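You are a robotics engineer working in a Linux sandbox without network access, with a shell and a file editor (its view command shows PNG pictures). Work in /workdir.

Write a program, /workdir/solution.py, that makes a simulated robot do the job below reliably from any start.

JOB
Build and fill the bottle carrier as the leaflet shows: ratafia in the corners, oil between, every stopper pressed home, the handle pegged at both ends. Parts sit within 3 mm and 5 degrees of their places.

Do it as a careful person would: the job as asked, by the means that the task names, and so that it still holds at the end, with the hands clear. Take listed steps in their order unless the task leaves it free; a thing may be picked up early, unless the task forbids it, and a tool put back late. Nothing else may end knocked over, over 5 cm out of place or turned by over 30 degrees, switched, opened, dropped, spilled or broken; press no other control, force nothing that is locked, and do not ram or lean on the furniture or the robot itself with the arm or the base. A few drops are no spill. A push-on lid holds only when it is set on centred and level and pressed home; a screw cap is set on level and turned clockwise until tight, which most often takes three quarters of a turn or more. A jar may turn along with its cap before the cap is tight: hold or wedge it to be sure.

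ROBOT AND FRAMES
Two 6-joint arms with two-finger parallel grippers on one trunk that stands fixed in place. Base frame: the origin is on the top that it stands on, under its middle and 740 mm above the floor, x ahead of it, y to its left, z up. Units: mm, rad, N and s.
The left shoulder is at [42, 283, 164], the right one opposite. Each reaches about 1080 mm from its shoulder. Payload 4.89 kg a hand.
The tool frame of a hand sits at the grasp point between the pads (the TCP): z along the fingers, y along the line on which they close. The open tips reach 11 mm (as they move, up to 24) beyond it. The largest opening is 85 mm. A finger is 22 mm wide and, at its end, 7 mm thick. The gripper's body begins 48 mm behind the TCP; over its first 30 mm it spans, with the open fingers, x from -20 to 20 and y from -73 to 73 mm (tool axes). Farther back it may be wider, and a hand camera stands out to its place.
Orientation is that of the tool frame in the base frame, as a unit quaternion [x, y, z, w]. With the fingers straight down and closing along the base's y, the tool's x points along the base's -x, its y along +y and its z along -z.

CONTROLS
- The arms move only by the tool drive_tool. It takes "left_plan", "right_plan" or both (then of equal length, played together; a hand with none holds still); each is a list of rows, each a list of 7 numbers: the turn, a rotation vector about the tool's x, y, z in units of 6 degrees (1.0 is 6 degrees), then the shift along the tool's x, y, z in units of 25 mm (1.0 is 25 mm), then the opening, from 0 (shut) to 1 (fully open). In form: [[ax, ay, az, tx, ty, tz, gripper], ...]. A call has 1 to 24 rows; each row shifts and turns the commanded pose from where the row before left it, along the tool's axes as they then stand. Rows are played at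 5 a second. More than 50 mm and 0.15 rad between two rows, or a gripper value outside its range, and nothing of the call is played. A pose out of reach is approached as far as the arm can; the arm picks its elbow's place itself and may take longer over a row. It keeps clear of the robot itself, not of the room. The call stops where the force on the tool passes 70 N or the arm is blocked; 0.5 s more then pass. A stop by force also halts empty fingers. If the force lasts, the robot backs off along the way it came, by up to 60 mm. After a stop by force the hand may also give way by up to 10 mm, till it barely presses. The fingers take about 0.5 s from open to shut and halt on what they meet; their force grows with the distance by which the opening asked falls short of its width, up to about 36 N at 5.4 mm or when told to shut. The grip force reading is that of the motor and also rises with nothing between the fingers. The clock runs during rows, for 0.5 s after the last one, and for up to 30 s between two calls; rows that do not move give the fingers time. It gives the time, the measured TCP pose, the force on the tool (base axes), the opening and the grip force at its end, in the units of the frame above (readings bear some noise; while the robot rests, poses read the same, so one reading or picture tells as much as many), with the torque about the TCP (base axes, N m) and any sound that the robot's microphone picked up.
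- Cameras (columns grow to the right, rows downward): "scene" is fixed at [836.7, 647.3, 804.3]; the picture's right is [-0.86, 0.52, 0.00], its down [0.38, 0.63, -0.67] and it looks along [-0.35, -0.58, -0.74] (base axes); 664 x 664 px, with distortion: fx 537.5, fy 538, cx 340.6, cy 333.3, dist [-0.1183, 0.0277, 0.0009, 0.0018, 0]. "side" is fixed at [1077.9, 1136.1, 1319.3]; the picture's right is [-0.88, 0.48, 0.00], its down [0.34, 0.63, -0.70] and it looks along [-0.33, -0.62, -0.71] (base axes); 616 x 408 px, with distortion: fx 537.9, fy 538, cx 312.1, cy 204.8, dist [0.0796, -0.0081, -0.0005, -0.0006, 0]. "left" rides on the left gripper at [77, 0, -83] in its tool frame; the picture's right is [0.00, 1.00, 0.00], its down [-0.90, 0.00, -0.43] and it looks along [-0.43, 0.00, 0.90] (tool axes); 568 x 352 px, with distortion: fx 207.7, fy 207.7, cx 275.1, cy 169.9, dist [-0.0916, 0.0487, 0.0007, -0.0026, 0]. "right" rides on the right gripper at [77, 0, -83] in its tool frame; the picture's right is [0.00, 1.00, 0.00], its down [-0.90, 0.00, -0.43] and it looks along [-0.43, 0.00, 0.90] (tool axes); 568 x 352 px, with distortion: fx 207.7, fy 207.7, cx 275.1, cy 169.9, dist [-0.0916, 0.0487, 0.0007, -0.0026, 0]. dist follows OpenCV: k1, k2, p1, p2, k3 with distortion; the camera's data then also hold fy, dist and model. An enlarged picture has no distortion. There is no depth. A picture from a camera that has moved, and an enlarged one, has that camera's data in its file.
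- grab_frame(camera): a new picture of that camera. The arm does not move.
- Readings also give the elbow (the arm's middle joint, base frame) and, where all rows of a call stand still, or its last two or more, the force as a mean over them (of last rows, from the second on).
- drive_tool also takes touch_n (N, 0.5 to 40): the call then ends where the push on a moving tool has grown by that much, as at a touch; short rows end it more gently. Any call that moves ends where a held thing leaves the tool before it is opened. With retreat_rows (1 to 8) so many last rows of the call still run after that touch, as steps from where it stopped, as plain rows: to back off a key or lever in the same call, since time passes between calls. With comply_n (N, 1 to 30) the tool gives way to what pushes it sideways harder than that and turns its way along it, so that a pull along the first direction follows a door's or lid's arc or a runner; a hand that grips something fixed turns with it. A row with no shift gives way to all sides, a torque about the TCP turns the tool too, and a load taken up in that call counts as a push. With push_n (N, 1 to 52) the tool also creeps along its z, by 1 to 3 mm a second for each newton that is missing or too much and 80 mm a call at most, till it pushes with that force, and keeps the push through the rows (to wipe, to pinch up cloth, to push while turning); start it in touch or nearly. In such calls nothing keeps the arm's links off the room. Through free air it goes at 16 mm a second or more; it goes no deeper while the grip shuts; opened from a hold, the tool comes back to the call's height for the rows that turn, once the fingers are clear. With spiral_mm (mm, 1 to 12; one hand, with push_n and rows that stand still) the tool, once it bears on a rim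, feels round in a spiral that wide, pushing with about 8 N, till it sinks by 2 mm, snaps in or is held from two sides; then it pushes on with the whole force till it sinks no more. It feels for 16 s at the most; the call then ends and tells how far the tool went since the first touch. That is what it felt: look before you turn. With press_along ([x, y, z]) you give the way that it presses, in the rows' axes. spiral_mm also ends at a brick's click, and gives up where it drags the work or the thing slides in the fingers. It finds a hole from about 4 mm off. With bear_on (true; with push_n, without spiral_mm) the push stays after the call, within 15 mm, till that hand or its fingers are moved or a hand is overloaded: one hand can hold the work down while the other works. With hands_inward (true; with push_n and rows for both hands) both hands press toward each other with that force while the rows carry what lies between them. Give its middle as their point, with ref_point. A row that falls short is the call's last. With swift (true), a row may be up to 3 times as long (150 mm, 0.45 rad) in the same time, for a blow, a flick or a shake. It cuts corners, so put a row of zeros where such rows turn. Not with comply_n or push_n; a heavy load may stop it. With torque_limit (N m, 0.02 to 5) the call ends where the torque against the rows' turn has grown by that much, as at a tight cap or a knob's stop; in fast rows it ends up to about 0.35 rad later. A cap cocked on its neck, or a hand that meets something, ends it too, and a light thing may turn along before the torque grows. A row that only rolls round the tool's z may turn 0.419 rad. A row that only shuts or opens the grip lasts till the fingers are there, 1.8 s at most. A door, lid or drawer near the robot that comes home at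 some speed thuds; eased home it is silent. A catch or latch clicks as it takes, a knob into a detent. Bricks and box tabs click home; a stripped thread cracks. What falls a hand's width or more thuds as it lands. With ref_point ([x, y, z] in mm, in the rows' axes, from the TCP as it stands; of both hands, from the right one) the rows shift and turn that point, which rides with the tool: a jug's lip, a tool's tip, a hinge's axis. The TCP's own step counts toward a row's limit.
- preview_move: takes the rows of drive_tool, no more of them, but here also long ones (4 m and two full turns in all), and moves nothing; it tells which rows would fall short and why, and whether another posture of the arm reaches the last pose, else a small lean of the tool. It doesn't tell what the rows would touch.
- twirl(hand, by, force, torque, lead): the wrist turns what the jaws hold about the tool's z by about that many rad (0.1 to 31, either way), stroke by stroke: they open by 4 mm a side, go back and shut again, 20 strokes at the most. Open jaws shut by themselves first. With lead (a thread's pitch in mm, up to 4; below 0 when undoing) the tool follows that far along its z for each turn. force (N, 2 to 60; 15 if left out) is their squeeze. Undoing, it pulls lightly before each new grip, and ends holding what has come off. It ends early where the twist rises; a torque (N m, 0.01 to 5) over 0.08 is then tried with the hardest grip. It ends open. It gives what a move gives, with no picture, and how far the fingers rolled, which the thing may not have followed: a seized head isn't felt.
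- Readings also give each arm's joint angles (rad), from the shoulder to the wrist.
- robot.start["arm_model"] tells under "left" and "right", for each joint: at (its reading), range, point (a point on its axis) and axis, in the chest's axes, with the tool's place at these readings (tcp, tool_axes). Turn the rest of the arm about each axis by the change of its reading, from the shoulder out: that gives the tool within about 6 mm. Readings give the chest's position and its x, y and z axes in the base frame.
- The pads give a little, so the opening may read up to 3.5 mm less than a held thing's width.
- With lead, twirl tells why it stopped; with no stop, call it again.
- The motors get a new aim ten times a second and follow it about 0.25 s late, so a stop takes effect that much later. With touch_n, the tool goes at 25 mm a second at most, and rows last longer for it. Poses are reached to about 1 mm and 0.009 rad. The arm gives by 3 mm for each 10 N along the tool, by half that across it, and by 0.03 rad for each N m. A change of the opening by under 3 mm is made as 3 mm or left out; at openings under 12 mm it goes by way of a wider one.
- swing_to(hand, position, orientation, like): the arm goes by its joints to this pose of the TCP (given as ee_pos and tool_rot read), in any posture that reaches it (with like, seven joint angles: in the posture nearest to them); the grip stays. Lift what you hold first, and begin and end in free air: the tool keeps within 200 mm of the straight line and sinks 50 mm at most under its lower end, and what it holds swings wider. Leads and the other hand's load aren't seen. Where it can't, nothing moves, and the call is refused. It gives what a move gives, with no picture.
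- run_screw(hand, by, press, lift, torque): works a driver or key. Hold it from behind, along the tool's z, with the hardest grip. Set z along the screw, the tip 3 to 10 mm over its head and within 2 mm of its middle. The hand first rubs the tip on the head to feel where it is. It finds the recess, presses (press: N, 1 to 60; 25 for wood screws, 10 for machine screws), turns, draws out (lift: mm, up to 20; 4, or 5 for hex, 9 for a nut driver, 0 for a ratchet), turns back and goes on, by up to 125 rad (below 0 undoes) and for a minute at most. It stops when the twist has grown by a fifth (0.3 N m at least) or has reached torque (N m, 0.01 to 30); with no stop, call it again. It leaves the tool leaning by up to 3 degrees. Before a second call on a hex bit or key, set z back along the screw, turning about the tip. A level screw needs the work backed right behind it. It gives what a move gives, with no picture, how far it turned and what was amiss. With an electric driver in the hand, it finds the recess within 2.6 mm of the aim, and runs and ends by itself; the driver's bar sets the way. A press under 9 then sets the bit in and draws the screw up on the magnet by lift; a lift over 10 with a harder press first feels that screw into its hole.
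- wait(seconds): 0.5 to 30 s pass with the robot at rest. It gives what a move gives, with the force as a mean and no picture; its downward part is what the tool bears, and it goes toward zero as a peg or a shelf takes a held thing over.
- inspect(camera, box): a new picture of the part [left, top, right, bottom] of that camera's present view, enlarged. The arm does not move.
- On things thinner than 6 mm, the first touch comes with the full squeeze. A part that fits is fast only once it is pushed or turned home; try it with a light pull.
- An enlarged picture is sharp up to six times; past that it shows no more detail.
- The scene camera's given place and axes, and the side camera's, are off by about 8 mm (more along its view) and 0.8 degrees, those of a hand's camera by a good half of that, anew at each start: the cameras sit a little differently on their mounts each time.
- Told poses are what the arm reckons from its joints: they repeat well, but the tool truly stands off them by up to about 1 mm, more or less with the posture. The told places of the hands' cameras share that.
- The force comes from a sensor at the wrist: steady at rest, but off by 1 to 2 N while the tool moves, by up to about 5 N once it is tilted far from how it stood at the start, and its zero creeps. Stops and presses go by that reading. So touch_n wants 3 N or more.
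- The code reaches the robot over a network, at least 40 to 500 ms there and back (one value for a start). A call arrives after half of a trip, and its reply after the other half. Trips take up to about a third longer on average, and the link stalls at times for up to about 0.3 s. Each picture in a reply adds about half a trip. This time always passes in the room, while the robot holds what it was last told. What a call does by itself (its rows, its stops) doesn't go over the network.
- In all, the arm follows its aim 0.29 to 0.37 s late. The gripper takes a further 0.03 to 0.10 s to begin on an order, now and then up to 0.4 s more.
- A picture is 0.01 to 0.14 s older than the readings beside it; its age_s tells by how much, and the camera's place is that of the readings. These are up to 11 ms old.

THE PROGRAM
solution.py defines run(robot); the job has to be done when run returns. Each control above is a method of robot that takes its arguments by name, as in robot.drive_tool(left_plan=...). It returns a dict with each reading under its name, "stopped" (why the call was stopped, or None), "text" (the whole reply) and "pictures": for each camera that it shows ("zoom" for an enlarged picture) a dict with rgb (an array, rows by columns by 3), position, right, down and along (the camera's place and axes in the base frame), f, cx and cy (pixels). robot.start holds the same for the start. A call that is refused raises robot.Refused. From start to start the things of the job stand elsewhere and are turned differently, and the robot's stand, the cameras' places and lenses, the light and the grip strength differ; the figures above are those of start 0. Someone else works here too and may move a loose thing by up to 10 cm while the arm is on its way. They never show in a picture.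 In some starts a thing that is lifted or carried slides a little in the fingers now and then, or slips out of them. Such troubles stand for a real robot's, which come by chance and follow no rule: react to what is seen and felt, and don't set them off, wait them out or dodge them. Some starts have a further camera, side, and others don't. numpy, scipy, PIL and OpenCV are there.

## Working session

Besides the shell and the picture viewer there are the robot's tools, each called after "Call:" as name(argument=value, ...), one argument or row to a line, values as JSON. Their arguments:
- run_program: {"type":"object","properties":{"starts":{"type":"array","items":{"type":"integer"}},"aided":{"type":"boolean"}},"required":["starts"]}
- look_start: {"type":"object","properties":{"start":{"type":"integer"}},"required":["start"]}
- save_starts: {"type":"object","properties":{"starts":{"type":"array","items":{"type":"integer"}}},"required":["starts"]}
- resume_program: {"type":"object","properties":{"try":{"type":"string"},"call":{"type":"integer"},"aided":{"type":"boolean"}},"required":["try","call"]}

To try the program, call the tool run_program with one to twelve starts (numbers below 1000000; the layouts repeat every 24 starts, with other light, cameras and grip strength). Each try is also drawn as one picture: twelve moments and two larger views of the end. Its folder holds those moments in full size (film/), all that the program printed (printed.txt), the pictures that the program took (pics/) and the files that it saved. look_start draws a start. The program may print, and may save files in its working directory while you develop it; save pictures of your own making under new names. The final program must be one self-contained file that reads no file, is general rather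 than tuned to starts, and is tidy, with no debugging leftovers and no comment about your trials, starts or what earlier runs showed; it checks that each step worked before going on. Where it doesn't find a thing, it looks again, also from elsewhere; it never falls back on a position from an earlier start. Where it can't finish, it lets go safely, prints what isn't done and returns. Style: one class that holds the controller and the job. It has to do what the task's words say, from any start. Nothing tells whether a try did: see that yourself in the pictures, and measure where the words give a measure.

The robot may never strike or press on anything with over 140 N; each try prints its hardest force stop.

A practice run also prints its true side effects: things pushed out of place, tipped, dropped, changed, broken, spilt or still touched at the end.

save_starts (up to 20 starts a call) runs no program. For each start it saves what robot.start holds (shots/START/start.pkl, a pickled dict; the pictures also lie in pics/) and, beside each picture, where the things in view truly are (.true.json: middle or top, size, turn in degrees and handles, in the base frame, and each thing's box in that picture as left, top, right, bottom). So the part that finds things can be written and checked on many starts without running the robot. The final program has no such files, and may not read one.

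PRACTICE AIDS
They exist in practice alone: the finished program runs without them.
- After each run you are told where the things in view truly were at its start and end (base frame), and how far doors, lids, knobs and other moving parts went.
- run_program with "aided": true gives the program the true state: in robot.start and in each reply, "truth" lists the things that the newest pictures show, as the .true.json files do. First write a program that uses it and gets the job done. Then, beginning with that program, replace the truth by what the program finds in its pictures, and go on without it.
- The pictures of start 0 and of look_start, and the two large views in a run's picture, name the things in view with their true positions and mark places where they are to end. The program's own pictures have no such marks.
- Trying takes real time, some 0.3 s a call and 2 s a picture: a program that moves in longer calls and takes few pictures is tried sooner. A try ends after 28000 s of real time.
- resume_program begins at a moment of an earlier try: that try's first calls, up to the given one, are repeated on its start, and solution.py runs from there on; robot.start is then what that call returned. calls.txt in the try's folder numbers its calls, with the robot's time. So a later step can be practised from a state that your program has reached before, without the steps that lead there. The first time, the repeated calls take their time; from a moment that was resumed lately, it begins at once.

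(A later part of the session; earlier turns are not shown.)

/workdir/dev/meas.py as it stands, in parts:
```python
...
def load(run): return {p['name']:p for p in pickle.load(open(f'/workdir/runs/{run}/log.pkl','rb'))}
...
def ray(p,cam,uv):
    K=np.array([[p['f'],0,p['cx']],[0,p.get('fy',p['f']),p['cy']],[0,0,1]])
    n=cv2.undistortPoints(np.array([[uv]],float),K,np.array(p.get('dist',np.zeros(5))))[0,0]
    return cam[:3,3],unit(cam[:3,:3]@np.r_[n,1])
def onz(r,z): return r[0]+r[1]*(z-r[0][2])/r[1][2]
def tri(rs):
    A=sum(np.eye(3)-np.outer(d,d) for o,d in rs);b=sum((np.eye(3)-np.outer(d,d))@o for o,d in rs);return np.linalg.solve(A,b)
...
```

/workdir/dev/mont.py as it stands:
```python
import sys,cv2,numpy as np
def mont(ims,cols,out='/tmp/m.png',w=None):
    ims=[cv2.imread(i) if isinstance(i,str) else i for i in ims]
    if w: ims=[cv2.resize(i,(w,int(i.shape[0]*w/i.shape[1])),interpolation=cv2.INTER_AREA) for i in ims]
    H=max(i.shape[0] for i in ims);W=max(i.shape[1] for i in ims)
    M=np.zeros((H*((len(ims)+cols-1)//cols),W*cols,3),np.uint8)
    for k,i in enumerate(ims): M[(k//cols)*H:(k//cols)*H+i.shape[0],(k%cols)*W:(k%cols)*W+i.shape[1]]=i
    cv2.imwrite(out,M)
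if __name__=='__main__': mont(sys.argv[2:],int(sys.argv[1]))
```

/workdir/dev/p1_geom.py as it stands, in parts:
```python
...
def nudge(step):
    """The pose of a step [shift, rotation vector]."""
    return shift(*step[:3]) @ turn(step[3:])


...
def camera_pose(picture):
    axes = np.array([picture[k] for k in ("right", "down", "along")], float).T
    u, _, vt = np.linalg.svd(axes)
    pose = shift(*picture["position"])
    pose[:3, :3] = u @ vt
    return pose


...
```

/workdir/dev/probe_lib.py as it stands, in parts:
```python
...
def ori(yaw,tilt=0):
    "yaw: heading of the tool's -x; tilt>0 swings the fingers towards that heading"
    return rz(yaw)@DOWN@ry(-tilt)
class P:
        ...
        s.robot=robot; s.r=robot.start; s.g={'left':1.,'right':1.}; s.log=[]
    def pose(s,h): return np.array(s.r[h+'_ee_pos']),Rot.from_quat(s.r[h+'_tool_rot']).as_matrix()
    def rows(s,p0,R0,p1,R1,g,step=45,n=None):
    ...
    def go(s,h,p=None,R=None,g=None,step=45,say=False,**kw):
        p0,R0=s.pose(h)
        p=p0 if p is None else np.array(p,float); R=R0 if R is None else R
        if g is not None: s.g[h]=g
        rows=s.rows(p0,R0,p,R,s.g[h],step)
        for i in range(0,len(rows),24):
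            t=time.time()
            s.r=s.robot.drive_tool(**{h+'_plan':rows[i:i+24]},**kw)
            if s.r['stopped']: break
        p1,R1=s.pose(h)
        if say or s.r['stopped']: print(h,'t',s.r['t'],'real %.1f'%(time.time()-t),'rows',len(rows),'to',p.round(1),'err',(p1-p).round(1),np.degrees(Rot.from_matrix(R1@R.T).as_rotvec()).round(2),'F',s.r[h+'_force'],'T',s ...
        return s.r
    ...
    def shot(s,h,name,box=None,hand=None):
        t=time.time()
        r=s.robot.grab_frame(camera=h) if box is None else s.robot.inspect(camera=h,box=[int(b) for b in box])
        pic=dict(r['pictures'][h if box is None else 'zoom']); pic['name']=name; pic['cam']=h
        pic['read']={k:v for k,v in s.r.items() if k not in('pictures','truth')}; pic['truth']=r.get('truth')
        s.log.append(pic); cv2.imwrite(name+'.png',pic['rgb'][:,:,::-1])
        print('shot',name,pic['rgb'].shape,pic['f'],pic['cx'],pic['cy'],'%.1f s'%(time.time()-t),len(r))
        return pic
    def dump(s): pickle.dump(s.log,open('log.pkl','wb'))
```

View /tmp/m.png

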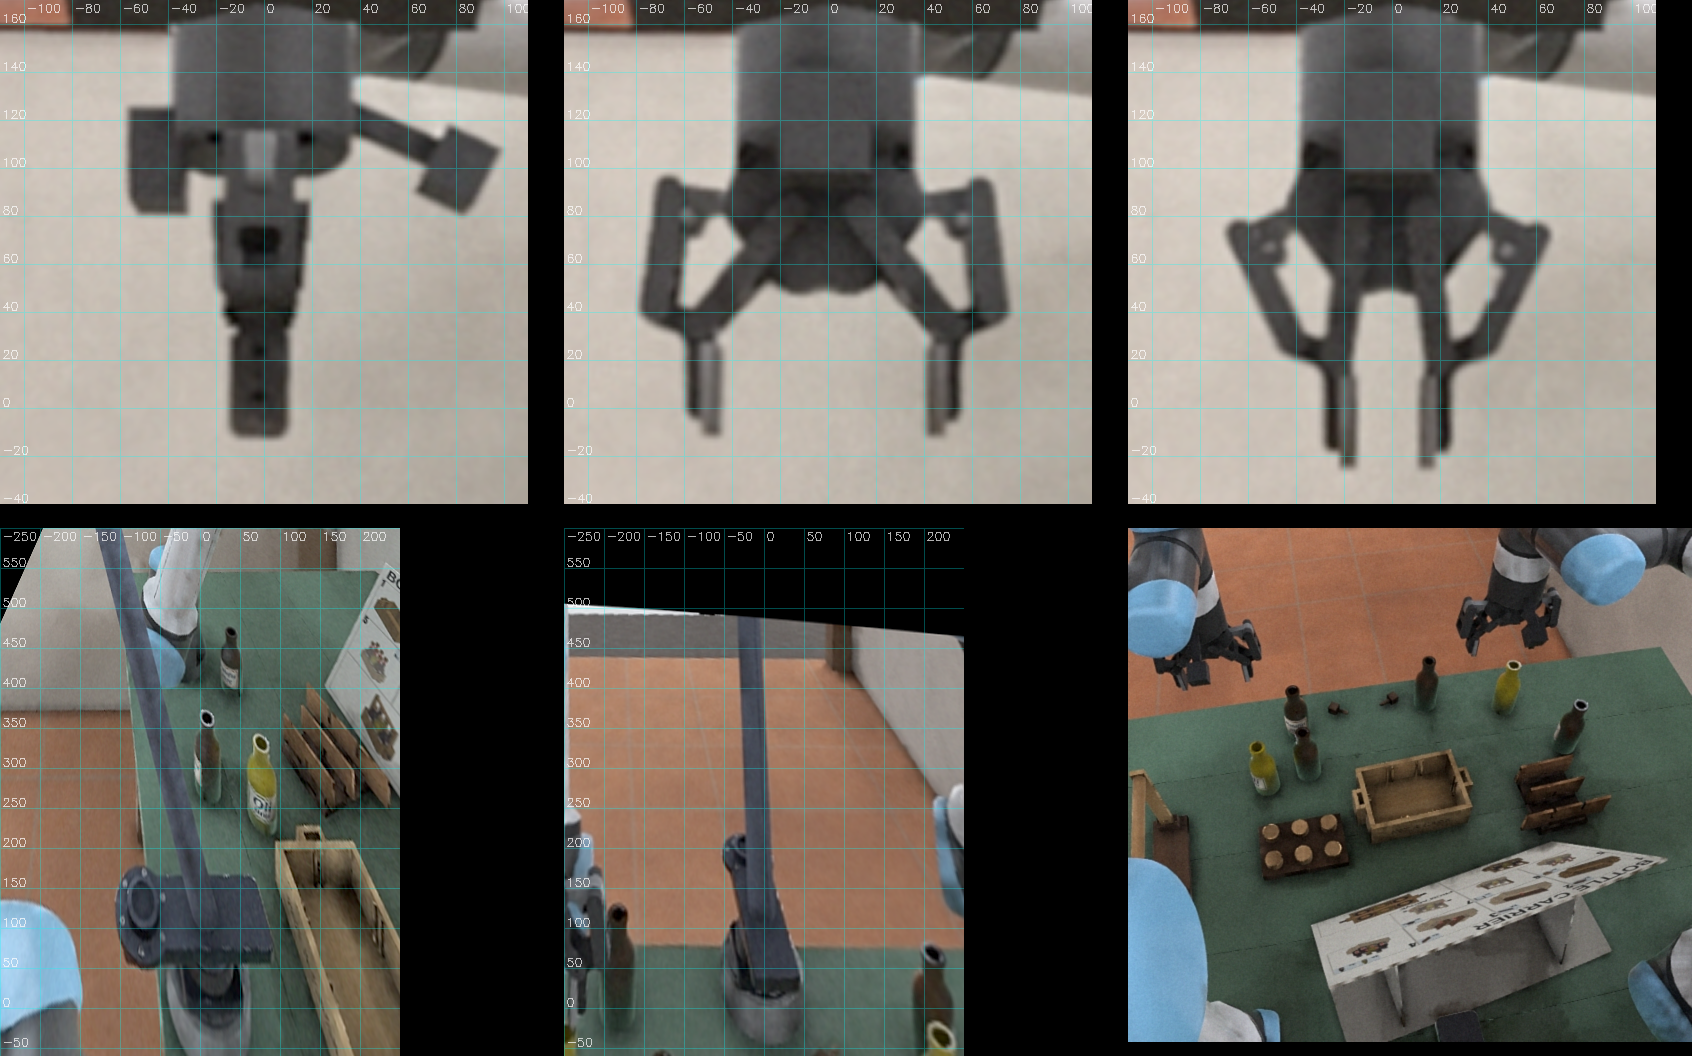

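```bash
cd /workdir; cat dev/probe_lib.py > solution.py; cat >> solution.py <<'E'
def run(robot):
    s=P(robot); D=np.radians; h='right'
    def rep(tag,r=None):
        if r: s.r=r
        r=s.r; print(tag,r['t'],r[h+'_ee_pos'],r[h+'_tool_rot'],r[h+'_force'],r[h+'_torque'],r[h+'_width'],r[h+'_grasp_force'],r['stopped'],{k:v for k,v in r.items() if not k.startswith(('left','right_','chest')) and k not in('t','text','stopped','pictures','truth')})
    def drv(tag,rows,**kw): rep(tag,robot.drive_tool(right_plan=rows,**kw))
    s.go('left',[450,450,420])
    s.go(h,[520,-420,300]); rep('go')
    for i in range(2): rep('wait',robot.wait(seconds=.5))
    for i in range(4): drv('y+.2',[[0,0,0,0,.2/25,0,1]])
    for i in range(3): drv('x-.5',[[0,0,0,.5/25,0,0,1]])
    for i in range(3): drv('zero',[[0,0,0,0,0,0,1]])
    drv('y+40',[[0,0,0,0,40/25,0,1]]);drv('zero',[[0,0,0,0,0,0,1]]);drv('y-40',[[0,0,0,0,-40/25,0,1]]);drv('zero',[[0,0,0,0,0,0,1]])
    drv('y+40,0,0',[[0,0,0,0,40/25,0,1]]+[[0,0,0,0,0,0,1]]*2);rep('wait',robot.wait(seconds=.5))
    drv('rot',[[0,0,.05,0,0,0,1]]);drv('rot',[[0,0,.05,0,0,0,1]])
    s.go(h,[380,-440,150],ori(0),g=0); s.go(h,[380,-440,35]); rep('low')
    drv('touch',[[0,0,0,0,0,1/25,0]]*20,touch_n=4); print(s.r['text'][-300:])
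    rep('wait',robot.wait(seconds=.5));drv('zero',[[0,0,0,0,0,0,0]]*2);drv('zero',[[0,0,0,0,0,0,0]]*2)
    for i in range(3): drv('down1',[[0,0,0,0,0,1/25,0]]+[[0,0,0,0,0,0,0]]*2)
    drv('zero',[[0,0,0,0,0,0,0]]*2)
    for i in range(3): drv('up2',[[0,0,0,0,0,-2/25,0]]+[[0,0,0,0,0,0,0]]*2)
    drv('push',[[0,0,0,0,0,0,0]]*10,push_n=15); print(s.r['text'][-300:])
    drv('zero',[[0,0,0,0,0,0,0]]*2);drv('up10',[[0,0,0,0,0,-10/25,0]]+[[0,0,0,0,0,0,0]]*2)
    drv('touchfast',[[0,0,0,0,0,4/25,0]]*6,touch_n=4);drv('zero',[[0,0,0,0,0,0,0]]*2);drv('up10',[[0,0,0,0,0,-10/25,0]]+[[0,0,0,0,0,0,0]]*2)
    print(robot.preview_move(right_plan=[[0,0,0,0,0,-4,0],[0,0,0,-30,0,0,0]]))
    s.go(h,[380,-440,330],g=1)
    s.go(h,[330,-150,480],ori(0,D(-25))); s.go(h); s.shot(h,'lf0',[0,0,568,352])
    s.go(h,[400,-250,450],ori(D(-30),D(-30))); s.go(h); s.shot(h,'lf1',[0,0,568,352])
    s.go(h,[450,-450,420],ori(0)); h='left'
    s.go(h,[330,150,480],ori(0,D(-25))); s.go(h); s.shot(h,'lf2',[0,0,568,352])
    s.dump()
E
```

```text
(no output)
```

Call:
run_program(
  starts=[3],
)

```text
start 3: the program ran to its end; ended at 79 s after 53 calls; force stops 0; side effects: none; picture: runs/006_start3/film.png
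truly, at the start (base frame, mm): wooden bottle carrier middle [438.0, 37.0, 29.0], turned 93.0 degrees; long divider middle [365.0, -185.0, 37.0], turned 83.0 degrees; short divider middle [454.0, -196.0, 37.0], turned 83.0 degrees; short divider middle [410.0, -190.0, 37.0], turned 83.0 degrees; small ratafia bottle middle [584.0, -93.0, 63.0], turned -86.0 degrees; small oil bottle middle [519.0, -201.0, 63.0], turned 101.0 degrees; small ratafia bottle middle [532.0, -291.0, 63.0], turned 94.0 degrees; small ratafia bottle middle [498.0, 220.0, 63.0], turned 105.0 degrees; small oil bottle middle [480.0, 348.0, 63.0], turned 89.0 degrees; small ratafia bottle middle [611.0, 246.0, 63.0], turned 83.0 degrees; carrier handle middle [464.0, 475.0, 100.0], turned 178.0 degrees; handle peg middle [615.0, 45.0, 9.0], turned -90.0 degrees; handle peg middle [559.0, 111.0, 9.0], turned -84.0 degrees; cork stopper middle [368.0, 191.0, 21.0], turned 75.0 degrees; cork stopper middle [381.0, 237.0, 21.0], turned 75.0 degrees; cork stopper middle [393.0, 284.0, 21.0], turned 75.0 degrees
truly, at the end (base frame, mm): wooden bottle carrier middle [438.0, 37.0, 29.0], turned 93.0 degrees; long divider middle [365.0, -185.0, 37.0], turned 83.0 degrees; short divider middle [454.0, -196.0, 37.0], turned 83.0 degrees; short divider middle [410.0, -190.0, 37.0], turned 83.0 degrees; small ratafia bottle middle [584.0, -93.0, 63.0], turned -86.0 degrees; small oil bottle middle [519.0, -201.0, 63.0], turned 101.0 degrees; small ratafia bottle middle [532.0, -291.0, 63.0], turned 94.0 degrees; small ratafia bottle middle [498.0, 220.0, 63.0], turned 105.0 degrees; small oil bottle middle [480.0, 348.0, 63.0], turned 89.0 degrees; small ratafia bottle middle [611.0, 246.0, 63.0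], turned 83.0 degrees; carrier handle middle [464.0, 475.0, 100.0], turned 178.0 degrees; handle peg middle [615.0, 45.0, 9.0], turned -90.0 degrees; handle peg middle [559.0, 111.0, 9.0], turned -84.0 degrees; cork stopper middle [368.0, 191.0, 21.0], turned 75.0 degrees; cork stopper middle [381.0, 237.0, 21.0], turned 75.0 degrees; cork stopper middle [393.0, 284.0, 21.0], turned 75.0 degrees
.01, 0.02] 0.0 26.8 None {"right joints allow a turn about the tool's z of": [3.491, -2.443]}
up2 51.2 [380.0, -439.8, 26.8] [0.0, 1.0, -0.002, -0.001] [0.2, -0.1, 0.4] [0.01, 0.03, 0.0] 0.0 27.4 None {"right joints allow a turn about the tool's z of": [3.491, -2.443]}
push 54.1 [380.2, -439.9, 23.9] [0.0, 1.0, -0.002, 0.0] [-3.3, 1.1, 16.3] [0.13, 0.19, 0.01] 0.0 26.7 None {"right joints allow a turn about the tool's z of": [3.491, -2.443]}
t_grasp_force: 26.7
right_joint angles: [-0.49, -0.075, 0.0, 2.609, 2.536, 1.574, -0.49]
right_elbow: [36.1, -399.1, 588.1]
right joints allow a turn about the tool's z of: [3.491, -2.443]
chest position: [0.0, 0.1, 164.0]
chest axes: [[1.0, 0.0, 0.0002], [0.0, 1.0, -0.0002], [-0.0002, 0.0002, 1.0]]
zero 55.5 [380.2, -439.9, 23.9] [0.0, 1.0, -0.002, 0.0] [-3.8, 1.3, 16.4] [0.12, 0.14, -0.02] 0.0 26.8 None {"right joints allow a turn about the tool's z of": [3.491, -2.443]}
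up10 57.1 [380.4, -439.8, 28.8] [0.0, 1.0, -0.002, -0.001] [-0.2, -0.6, 0.0] [0.06, -0.03, -0.01] 0.0 27.0 None {"right joints allow a turn about the tool's z of": [3.491, -2.443]}
touchfast 58.7 [379.8, -440.0, 24.0] [0.0, 1.0, -0.002, -0.001] [-0.5, -0.1, 1.0] [0.03, -0.02, 0.0] 0.0 26.5 stopped in row 4 (right hand): the force on the tool changed by as much as was asked; the commanded pose now lies on the row's line, as far along as the tool got {"right joints allow a turn about the tool's z of": [3.491, -2.443], 'stopped in row 4 (right hand)': "the force on the tool changed by as much as was asked; the commanded pose now lies on the row's line, as far along as the tool got"}
zero 60.0 [379.8, -440.0, 24.0] [0.0, 1.0, -0.002, -0.001] [-0.2, -0.3, 0.2] [0.04, -0.03, 0.0] 0.0 26.8 None {"right joints allow a turn about the tool's z of": [3.491, -2.443]}
up10 61.6 [379.5, -439.6, 34.1] [0.0, 1.0, -0.002, -0.001] [0.6, 0.0, 0.1] [0.0, 0.07, -0.01] 0.0 26.4 None {"right joints allow a turn about the tool's z of": [3.491, -2.443]}
{'stopped': None, 'text': 'right hand would fall short: row 2 (row 2: joint 3 at its end (1 is at the shoulder); short by 170.0 mm and 0.0 rad; no clear posture reaches the last pose from here)', 'right hand would fall short': 'row 2 (row 2: joint 3 at its end (1 is at the shoulder); short by 170.0 mm and 0.0 rad; no clear posture reaches the last pose from here)', 'pictures': {}}
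shot lf0 (351, 568, 3) 198.4 275.4 169.5 0.6 s 4
shot lf1 (351, 568, 3) 198.4 275.4 169.5 0.6 s 4
shot lf2 (351, 568, 3) 198.4 275.4 169.5 1.0 s 4
```

```bash
cd /workdir; sed -e 's/{.*//' runs/006_start3/printed.txt | grep -v '^right\|^chest\|^t_' | head -34 | cut -c1-230; cd runs/006_start3; python3 ../../dev/mont.py 3 lf0.png lf1.png lf2.png
```

```text
go 4.4 [519.9, -420.2, 300.0] [0.0, 1.0, 0.002, 0.001] [0.2, 0.0, 0.8] [-0.02, 0.02, -0.01] 85.2 0.0 None 
wait 5.8 [520.2, -419.7, 300.0] [0.0, 1.0, 0.0, 0.0] [0.2, 0.2, 0.7] [-0.04, 0.02, 0.0] 85.2 0.0 None 
wait 7.1 [520.2, -419.7, 300.0] [0.0, 1.0, 0.0, 0.0] [0.0, 0.2, 1.0] [-0.04, 0.0, 0.0] 85.2 0.1 None 
y+.2 8.3 [520.2, -419.7, 300.0] [0.0, 1.0, 0.0, 0.0] [0.3, 0.3, 0.4] [-0.05, 0.04, 0.01] 85.2 0.0 None 
y+.2 9.6 [520.2, -419.7, 300.0] [0.0, 1.0, 0.0, 0.0] [0.3, 0.3, 0.4] [-0.05, 0.05, 0.0] 85.2 0.1 None 
y+.2 10.8 [520.2, -419.7, 300.0] [0.0, 1.0, 0.0, 0.0] [-0.1, 0.3, 0.7] [-0.05, -0.01, 0.01] 85.2 0.1 None 
y+.2 12.0 [520.2, -419.7, 300.0] [0.0, 1.0, 0.0, 0.0] [0.0, 0.2, 0.6] [-0.04, 0.01, 0.0] 85.2 0.0 None 
x-.5 13.2 [519.5, -419.0, 299.9] [0.0, 1.0, 0.0, 0.0] [0.5, 0.5, 1.2] [-0.08, 0.06, 0.0] 85.2 0.0 None 
x-.5 14.3 [519.6, -419.0, 300.0] [0.0, 1.0, 0.0, 0.0] [0.6, 0.1, 0.6] [-0.02, 0.08, 0.0] 85.2 0.0 None 
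x-.5 15.5 [518.8, -419.6, 299.8] [0.0, 1.0, 0.0, 0.0] [0.7, 0.3, 0.6] [-0.05, 0.09, 0.0] 85.2 0.0 None 
zero 16.6 [518.8, -419.7, 299.9] [0.0, 1.0, 0.0, 0.0] [0.6, 0.0, 0.3] [-0.02, 0.08, 0.0] 85.2 0.0 None 
zero 17.8 [518.8, -419.6, 299.9] [0.0, 1.0, 0.0, 0.0] [0.0, 0.4, 0.5] [-0.07, 0.0, 0.0] 85.2 0.0 None 
zero 19.0 [518.8, -419.6, 299.9] [0.0, 1.0, 0.0, 0.0] [0.3, -0.1, 0.2] [0.01, 0.04, 0.01] 85.2 0.0 None 
y+40 20.2 [518.7, -379.5, 300.7] [0.0, 1.0, -0.001, 0.0] [-0.1, 0.5, 1.0] [-0.07, -0.02, -0.02] 85.2 0.0 None 
zero 21.4 [518.8, -379.5, 300.5] [0.0, 1.0, 0.0, 0.0] [-0.2, 0.3, 1.2] [-0.06, -0.04, 0.0] 85.2 0.1 None 
y-40 22.5 [518.5, -419.4, 300.2] [0.0, 1.0, 0.002, 0.0] [0.0, 0.4, 0.4] [-0.09, 0.02, 0.0] 85.2 0.1 None 
zero 23.7 [518.6, -419.0, 300.2] [0.0, 1.0, 0.0, 0.0] [0.2, 0.1, 0.2] [-0.03, 0.04, 0.0] 85.2 0.1 None 
y+40,0,0 25.2 [518.4, -378.8, 300.0] [0.0, 1.0, 0.0, 0.0] [-0.1, -0.5, 0.4] [0.05, -0.02, 0.01] 85.2 0.0 None 
wait 26.6 [518.4, -378.9, 300.0] [0.0, 1.0, 0.0, 0.0] [-0.1, -0.5, 0.3] [0.05, -0.04, 0.01] 85.2 0.0 None 
rot 27.8 [518.4, -378.9, 300.0] [0.0, 1.0, 0.0, 0.0] [-0.1, -0.8, 0.5] [0.09, -0.02, 0.02] 85.2 0.1 None 
rot 29.0 [518.4, -378.9, 300.0] [0.004, 1.0, 0.0, 0.0] [-0.2, -0.2, 0.3] [0.02, -0.05, 0.01] 85.2 0.0 None 
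low 32.6 [379.2, -439.4, 35.4] [0.0, 1.0, -0.001, -0.002] [0.1, 0.1, 0.8] [-0.03, 0.02, 0.01] 0.0 26.8 None 
touch 36.1 [380.1, -439.7, 24.0] [0.0, 1.0, -0.002, -0.001] [-0.1, 0.6, 0.8] [-0.12, -0.01, 0.02] 0.0 26.6 stopped in row 14 (right hand): the force on the tool changed by as much as was asked; the commanded pose now lies on the r
 about the tool's z of: [3.491, -2.443]
stopped in row 14 (right hand): the force on the tool changed by as much as was asked; the commanded pose now lies on the row's line, as far along as the tool got
wait 37.5 [380.1, -439.7, 24.0] [0.0, 1.0, -0.002, -0.001] [-0.2, 0.5, 0.7] [-0.09, -0.03, 0.01] 0.0 26.6 None 
zero 38.9 [380.1, -439.7, 24.0] [0.0, 1.0, -0.002, -0.001] [-0.3, 0.7, 0.3] [-0.11, -0.02, 0.01] 0.0 26.9 None 
zero 40.3 [380.1, -439.7, 24.0] [0.0, 1.0, -0.002, -0.001] [0.0, 0.4, 0.2] [-0.08, 0.0, 0.02] 0.0 26.5 None 
down1 41.9 [380.1, -439.7, 24.0] [0.0, 1.0, -0.002, 0.0] [-1.1, 0.5, 3.4] [-0.04, -0.02, 0.02] 0.0 26.0 None 
down1 43.5 [380.1, -439.7, 23.9] [0.0, 1.0, -0.002, -0.001] [-1.7, 1.3, 6.9] [-0.09, 0.03, 0.02] 0.0 26.2 None 
down1 45.0 [380.1, -439.7, 23.9] [0.0, 1.0, -0.002, -0.001] [-2.5, 1.7, 10.0] [-0.07, 0.04, 0.01] 0.0 26.0 None 
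zero 46.4 [380.1, -439.7, 23.9] [0.0, 1.0, -0.002, -0.001] [-2.6, 1.4, 9.8] [-0.04, 0.03, 0.01] 0.0 26.9 None 
up2 48.0 [380.1, -439.7, 24.0] [0.0, 1.0, -0.002, 0.0] [-1.2, 1.1, 3.8] [-0.11, -0.01, 0.02] 0.0 26.4 None 
up2 49.6 [380.3, -439.7, 24.6] [0.0, 1.0, -0.002, -0.001] [0.0, 0.1, 0.4] [-0.04, 0.01, 0.02] 0.0 26.8 None 
```

View /tmp/m.png

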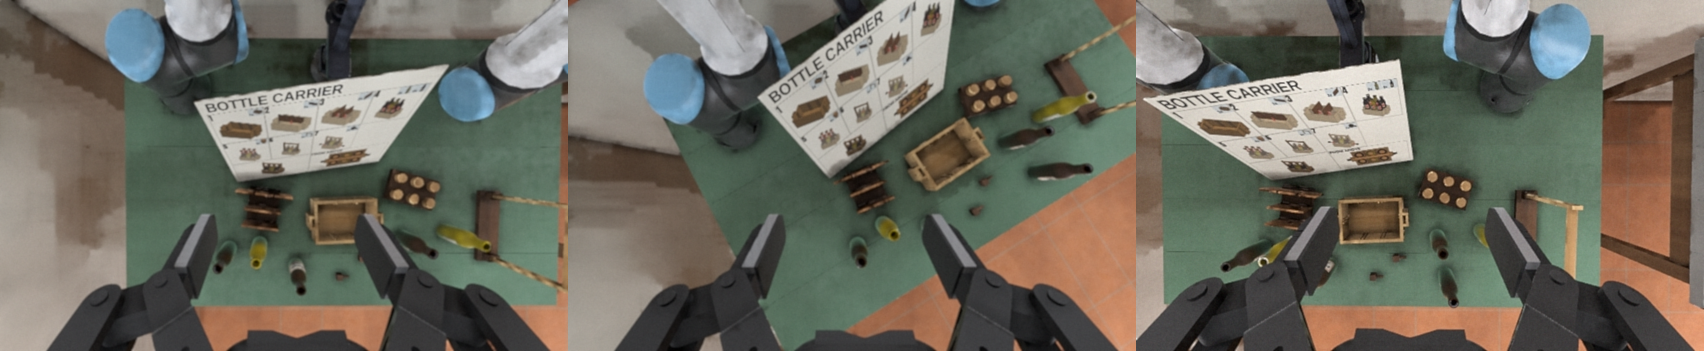

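```bash
cd /workdir; cat > /tmp/d.py <<'E'
import sys; sys.path.insert(0,'/workdir/dev')
from meas import *
L=load('006_start3'); x,names=pickle.load(open('/tmp/cal.pkl','rb'))
cam=lambda n:camera_pose(L[n])@(nudge(x[:6]) if n!='lf2' else np.eye(4))
R=lambda n,uv:ray(L[n],cam(n),uv)
TL=tri([R('lf0',(194,101)),R('lf1',(190,96)),R('lf2',(8,98))]);TR=tri([R('lf0',(448,65)),R('lf2',(263,61))]);BR=tri([R('lf0',(380,161)),R('lf1',(374,93)),R('lf2',(277,159))]);BL=tri([R('lf0',(234,180)),R('lf1',(265,177))])
print(TL,TR,BR,BL,np.linalg.norm(TL-TR),np.linalg.norm(BL-BR),TL-BL,TR-BR)
print([onz(R('lf0',u),0) for u in((126,39),(126,305),(556,305))],[onz(R('lf2',u),0) for u in((467,36),(463,307))])
E
python3 /tmp/d.py
```

```text
[ 182.11 -286.45  262.33] [122.95 129.68 262.78] [275.62 157.68 -12.46] [ 332.75 -258.63   64.22] 420.31632512950006 427.1517300644441 [-150.64  -27.82  198.11] [-152.66  -28.    275.25]
[array([ -84.69, -590.47,    0.  ]), array([ 704.78, -603.55,    0.  ]), array([713.26, 695.42,   0.  ])] [array([-92.61, 714.06,   0.  ]), array([711.75, 712.28,   0.  ])]
```

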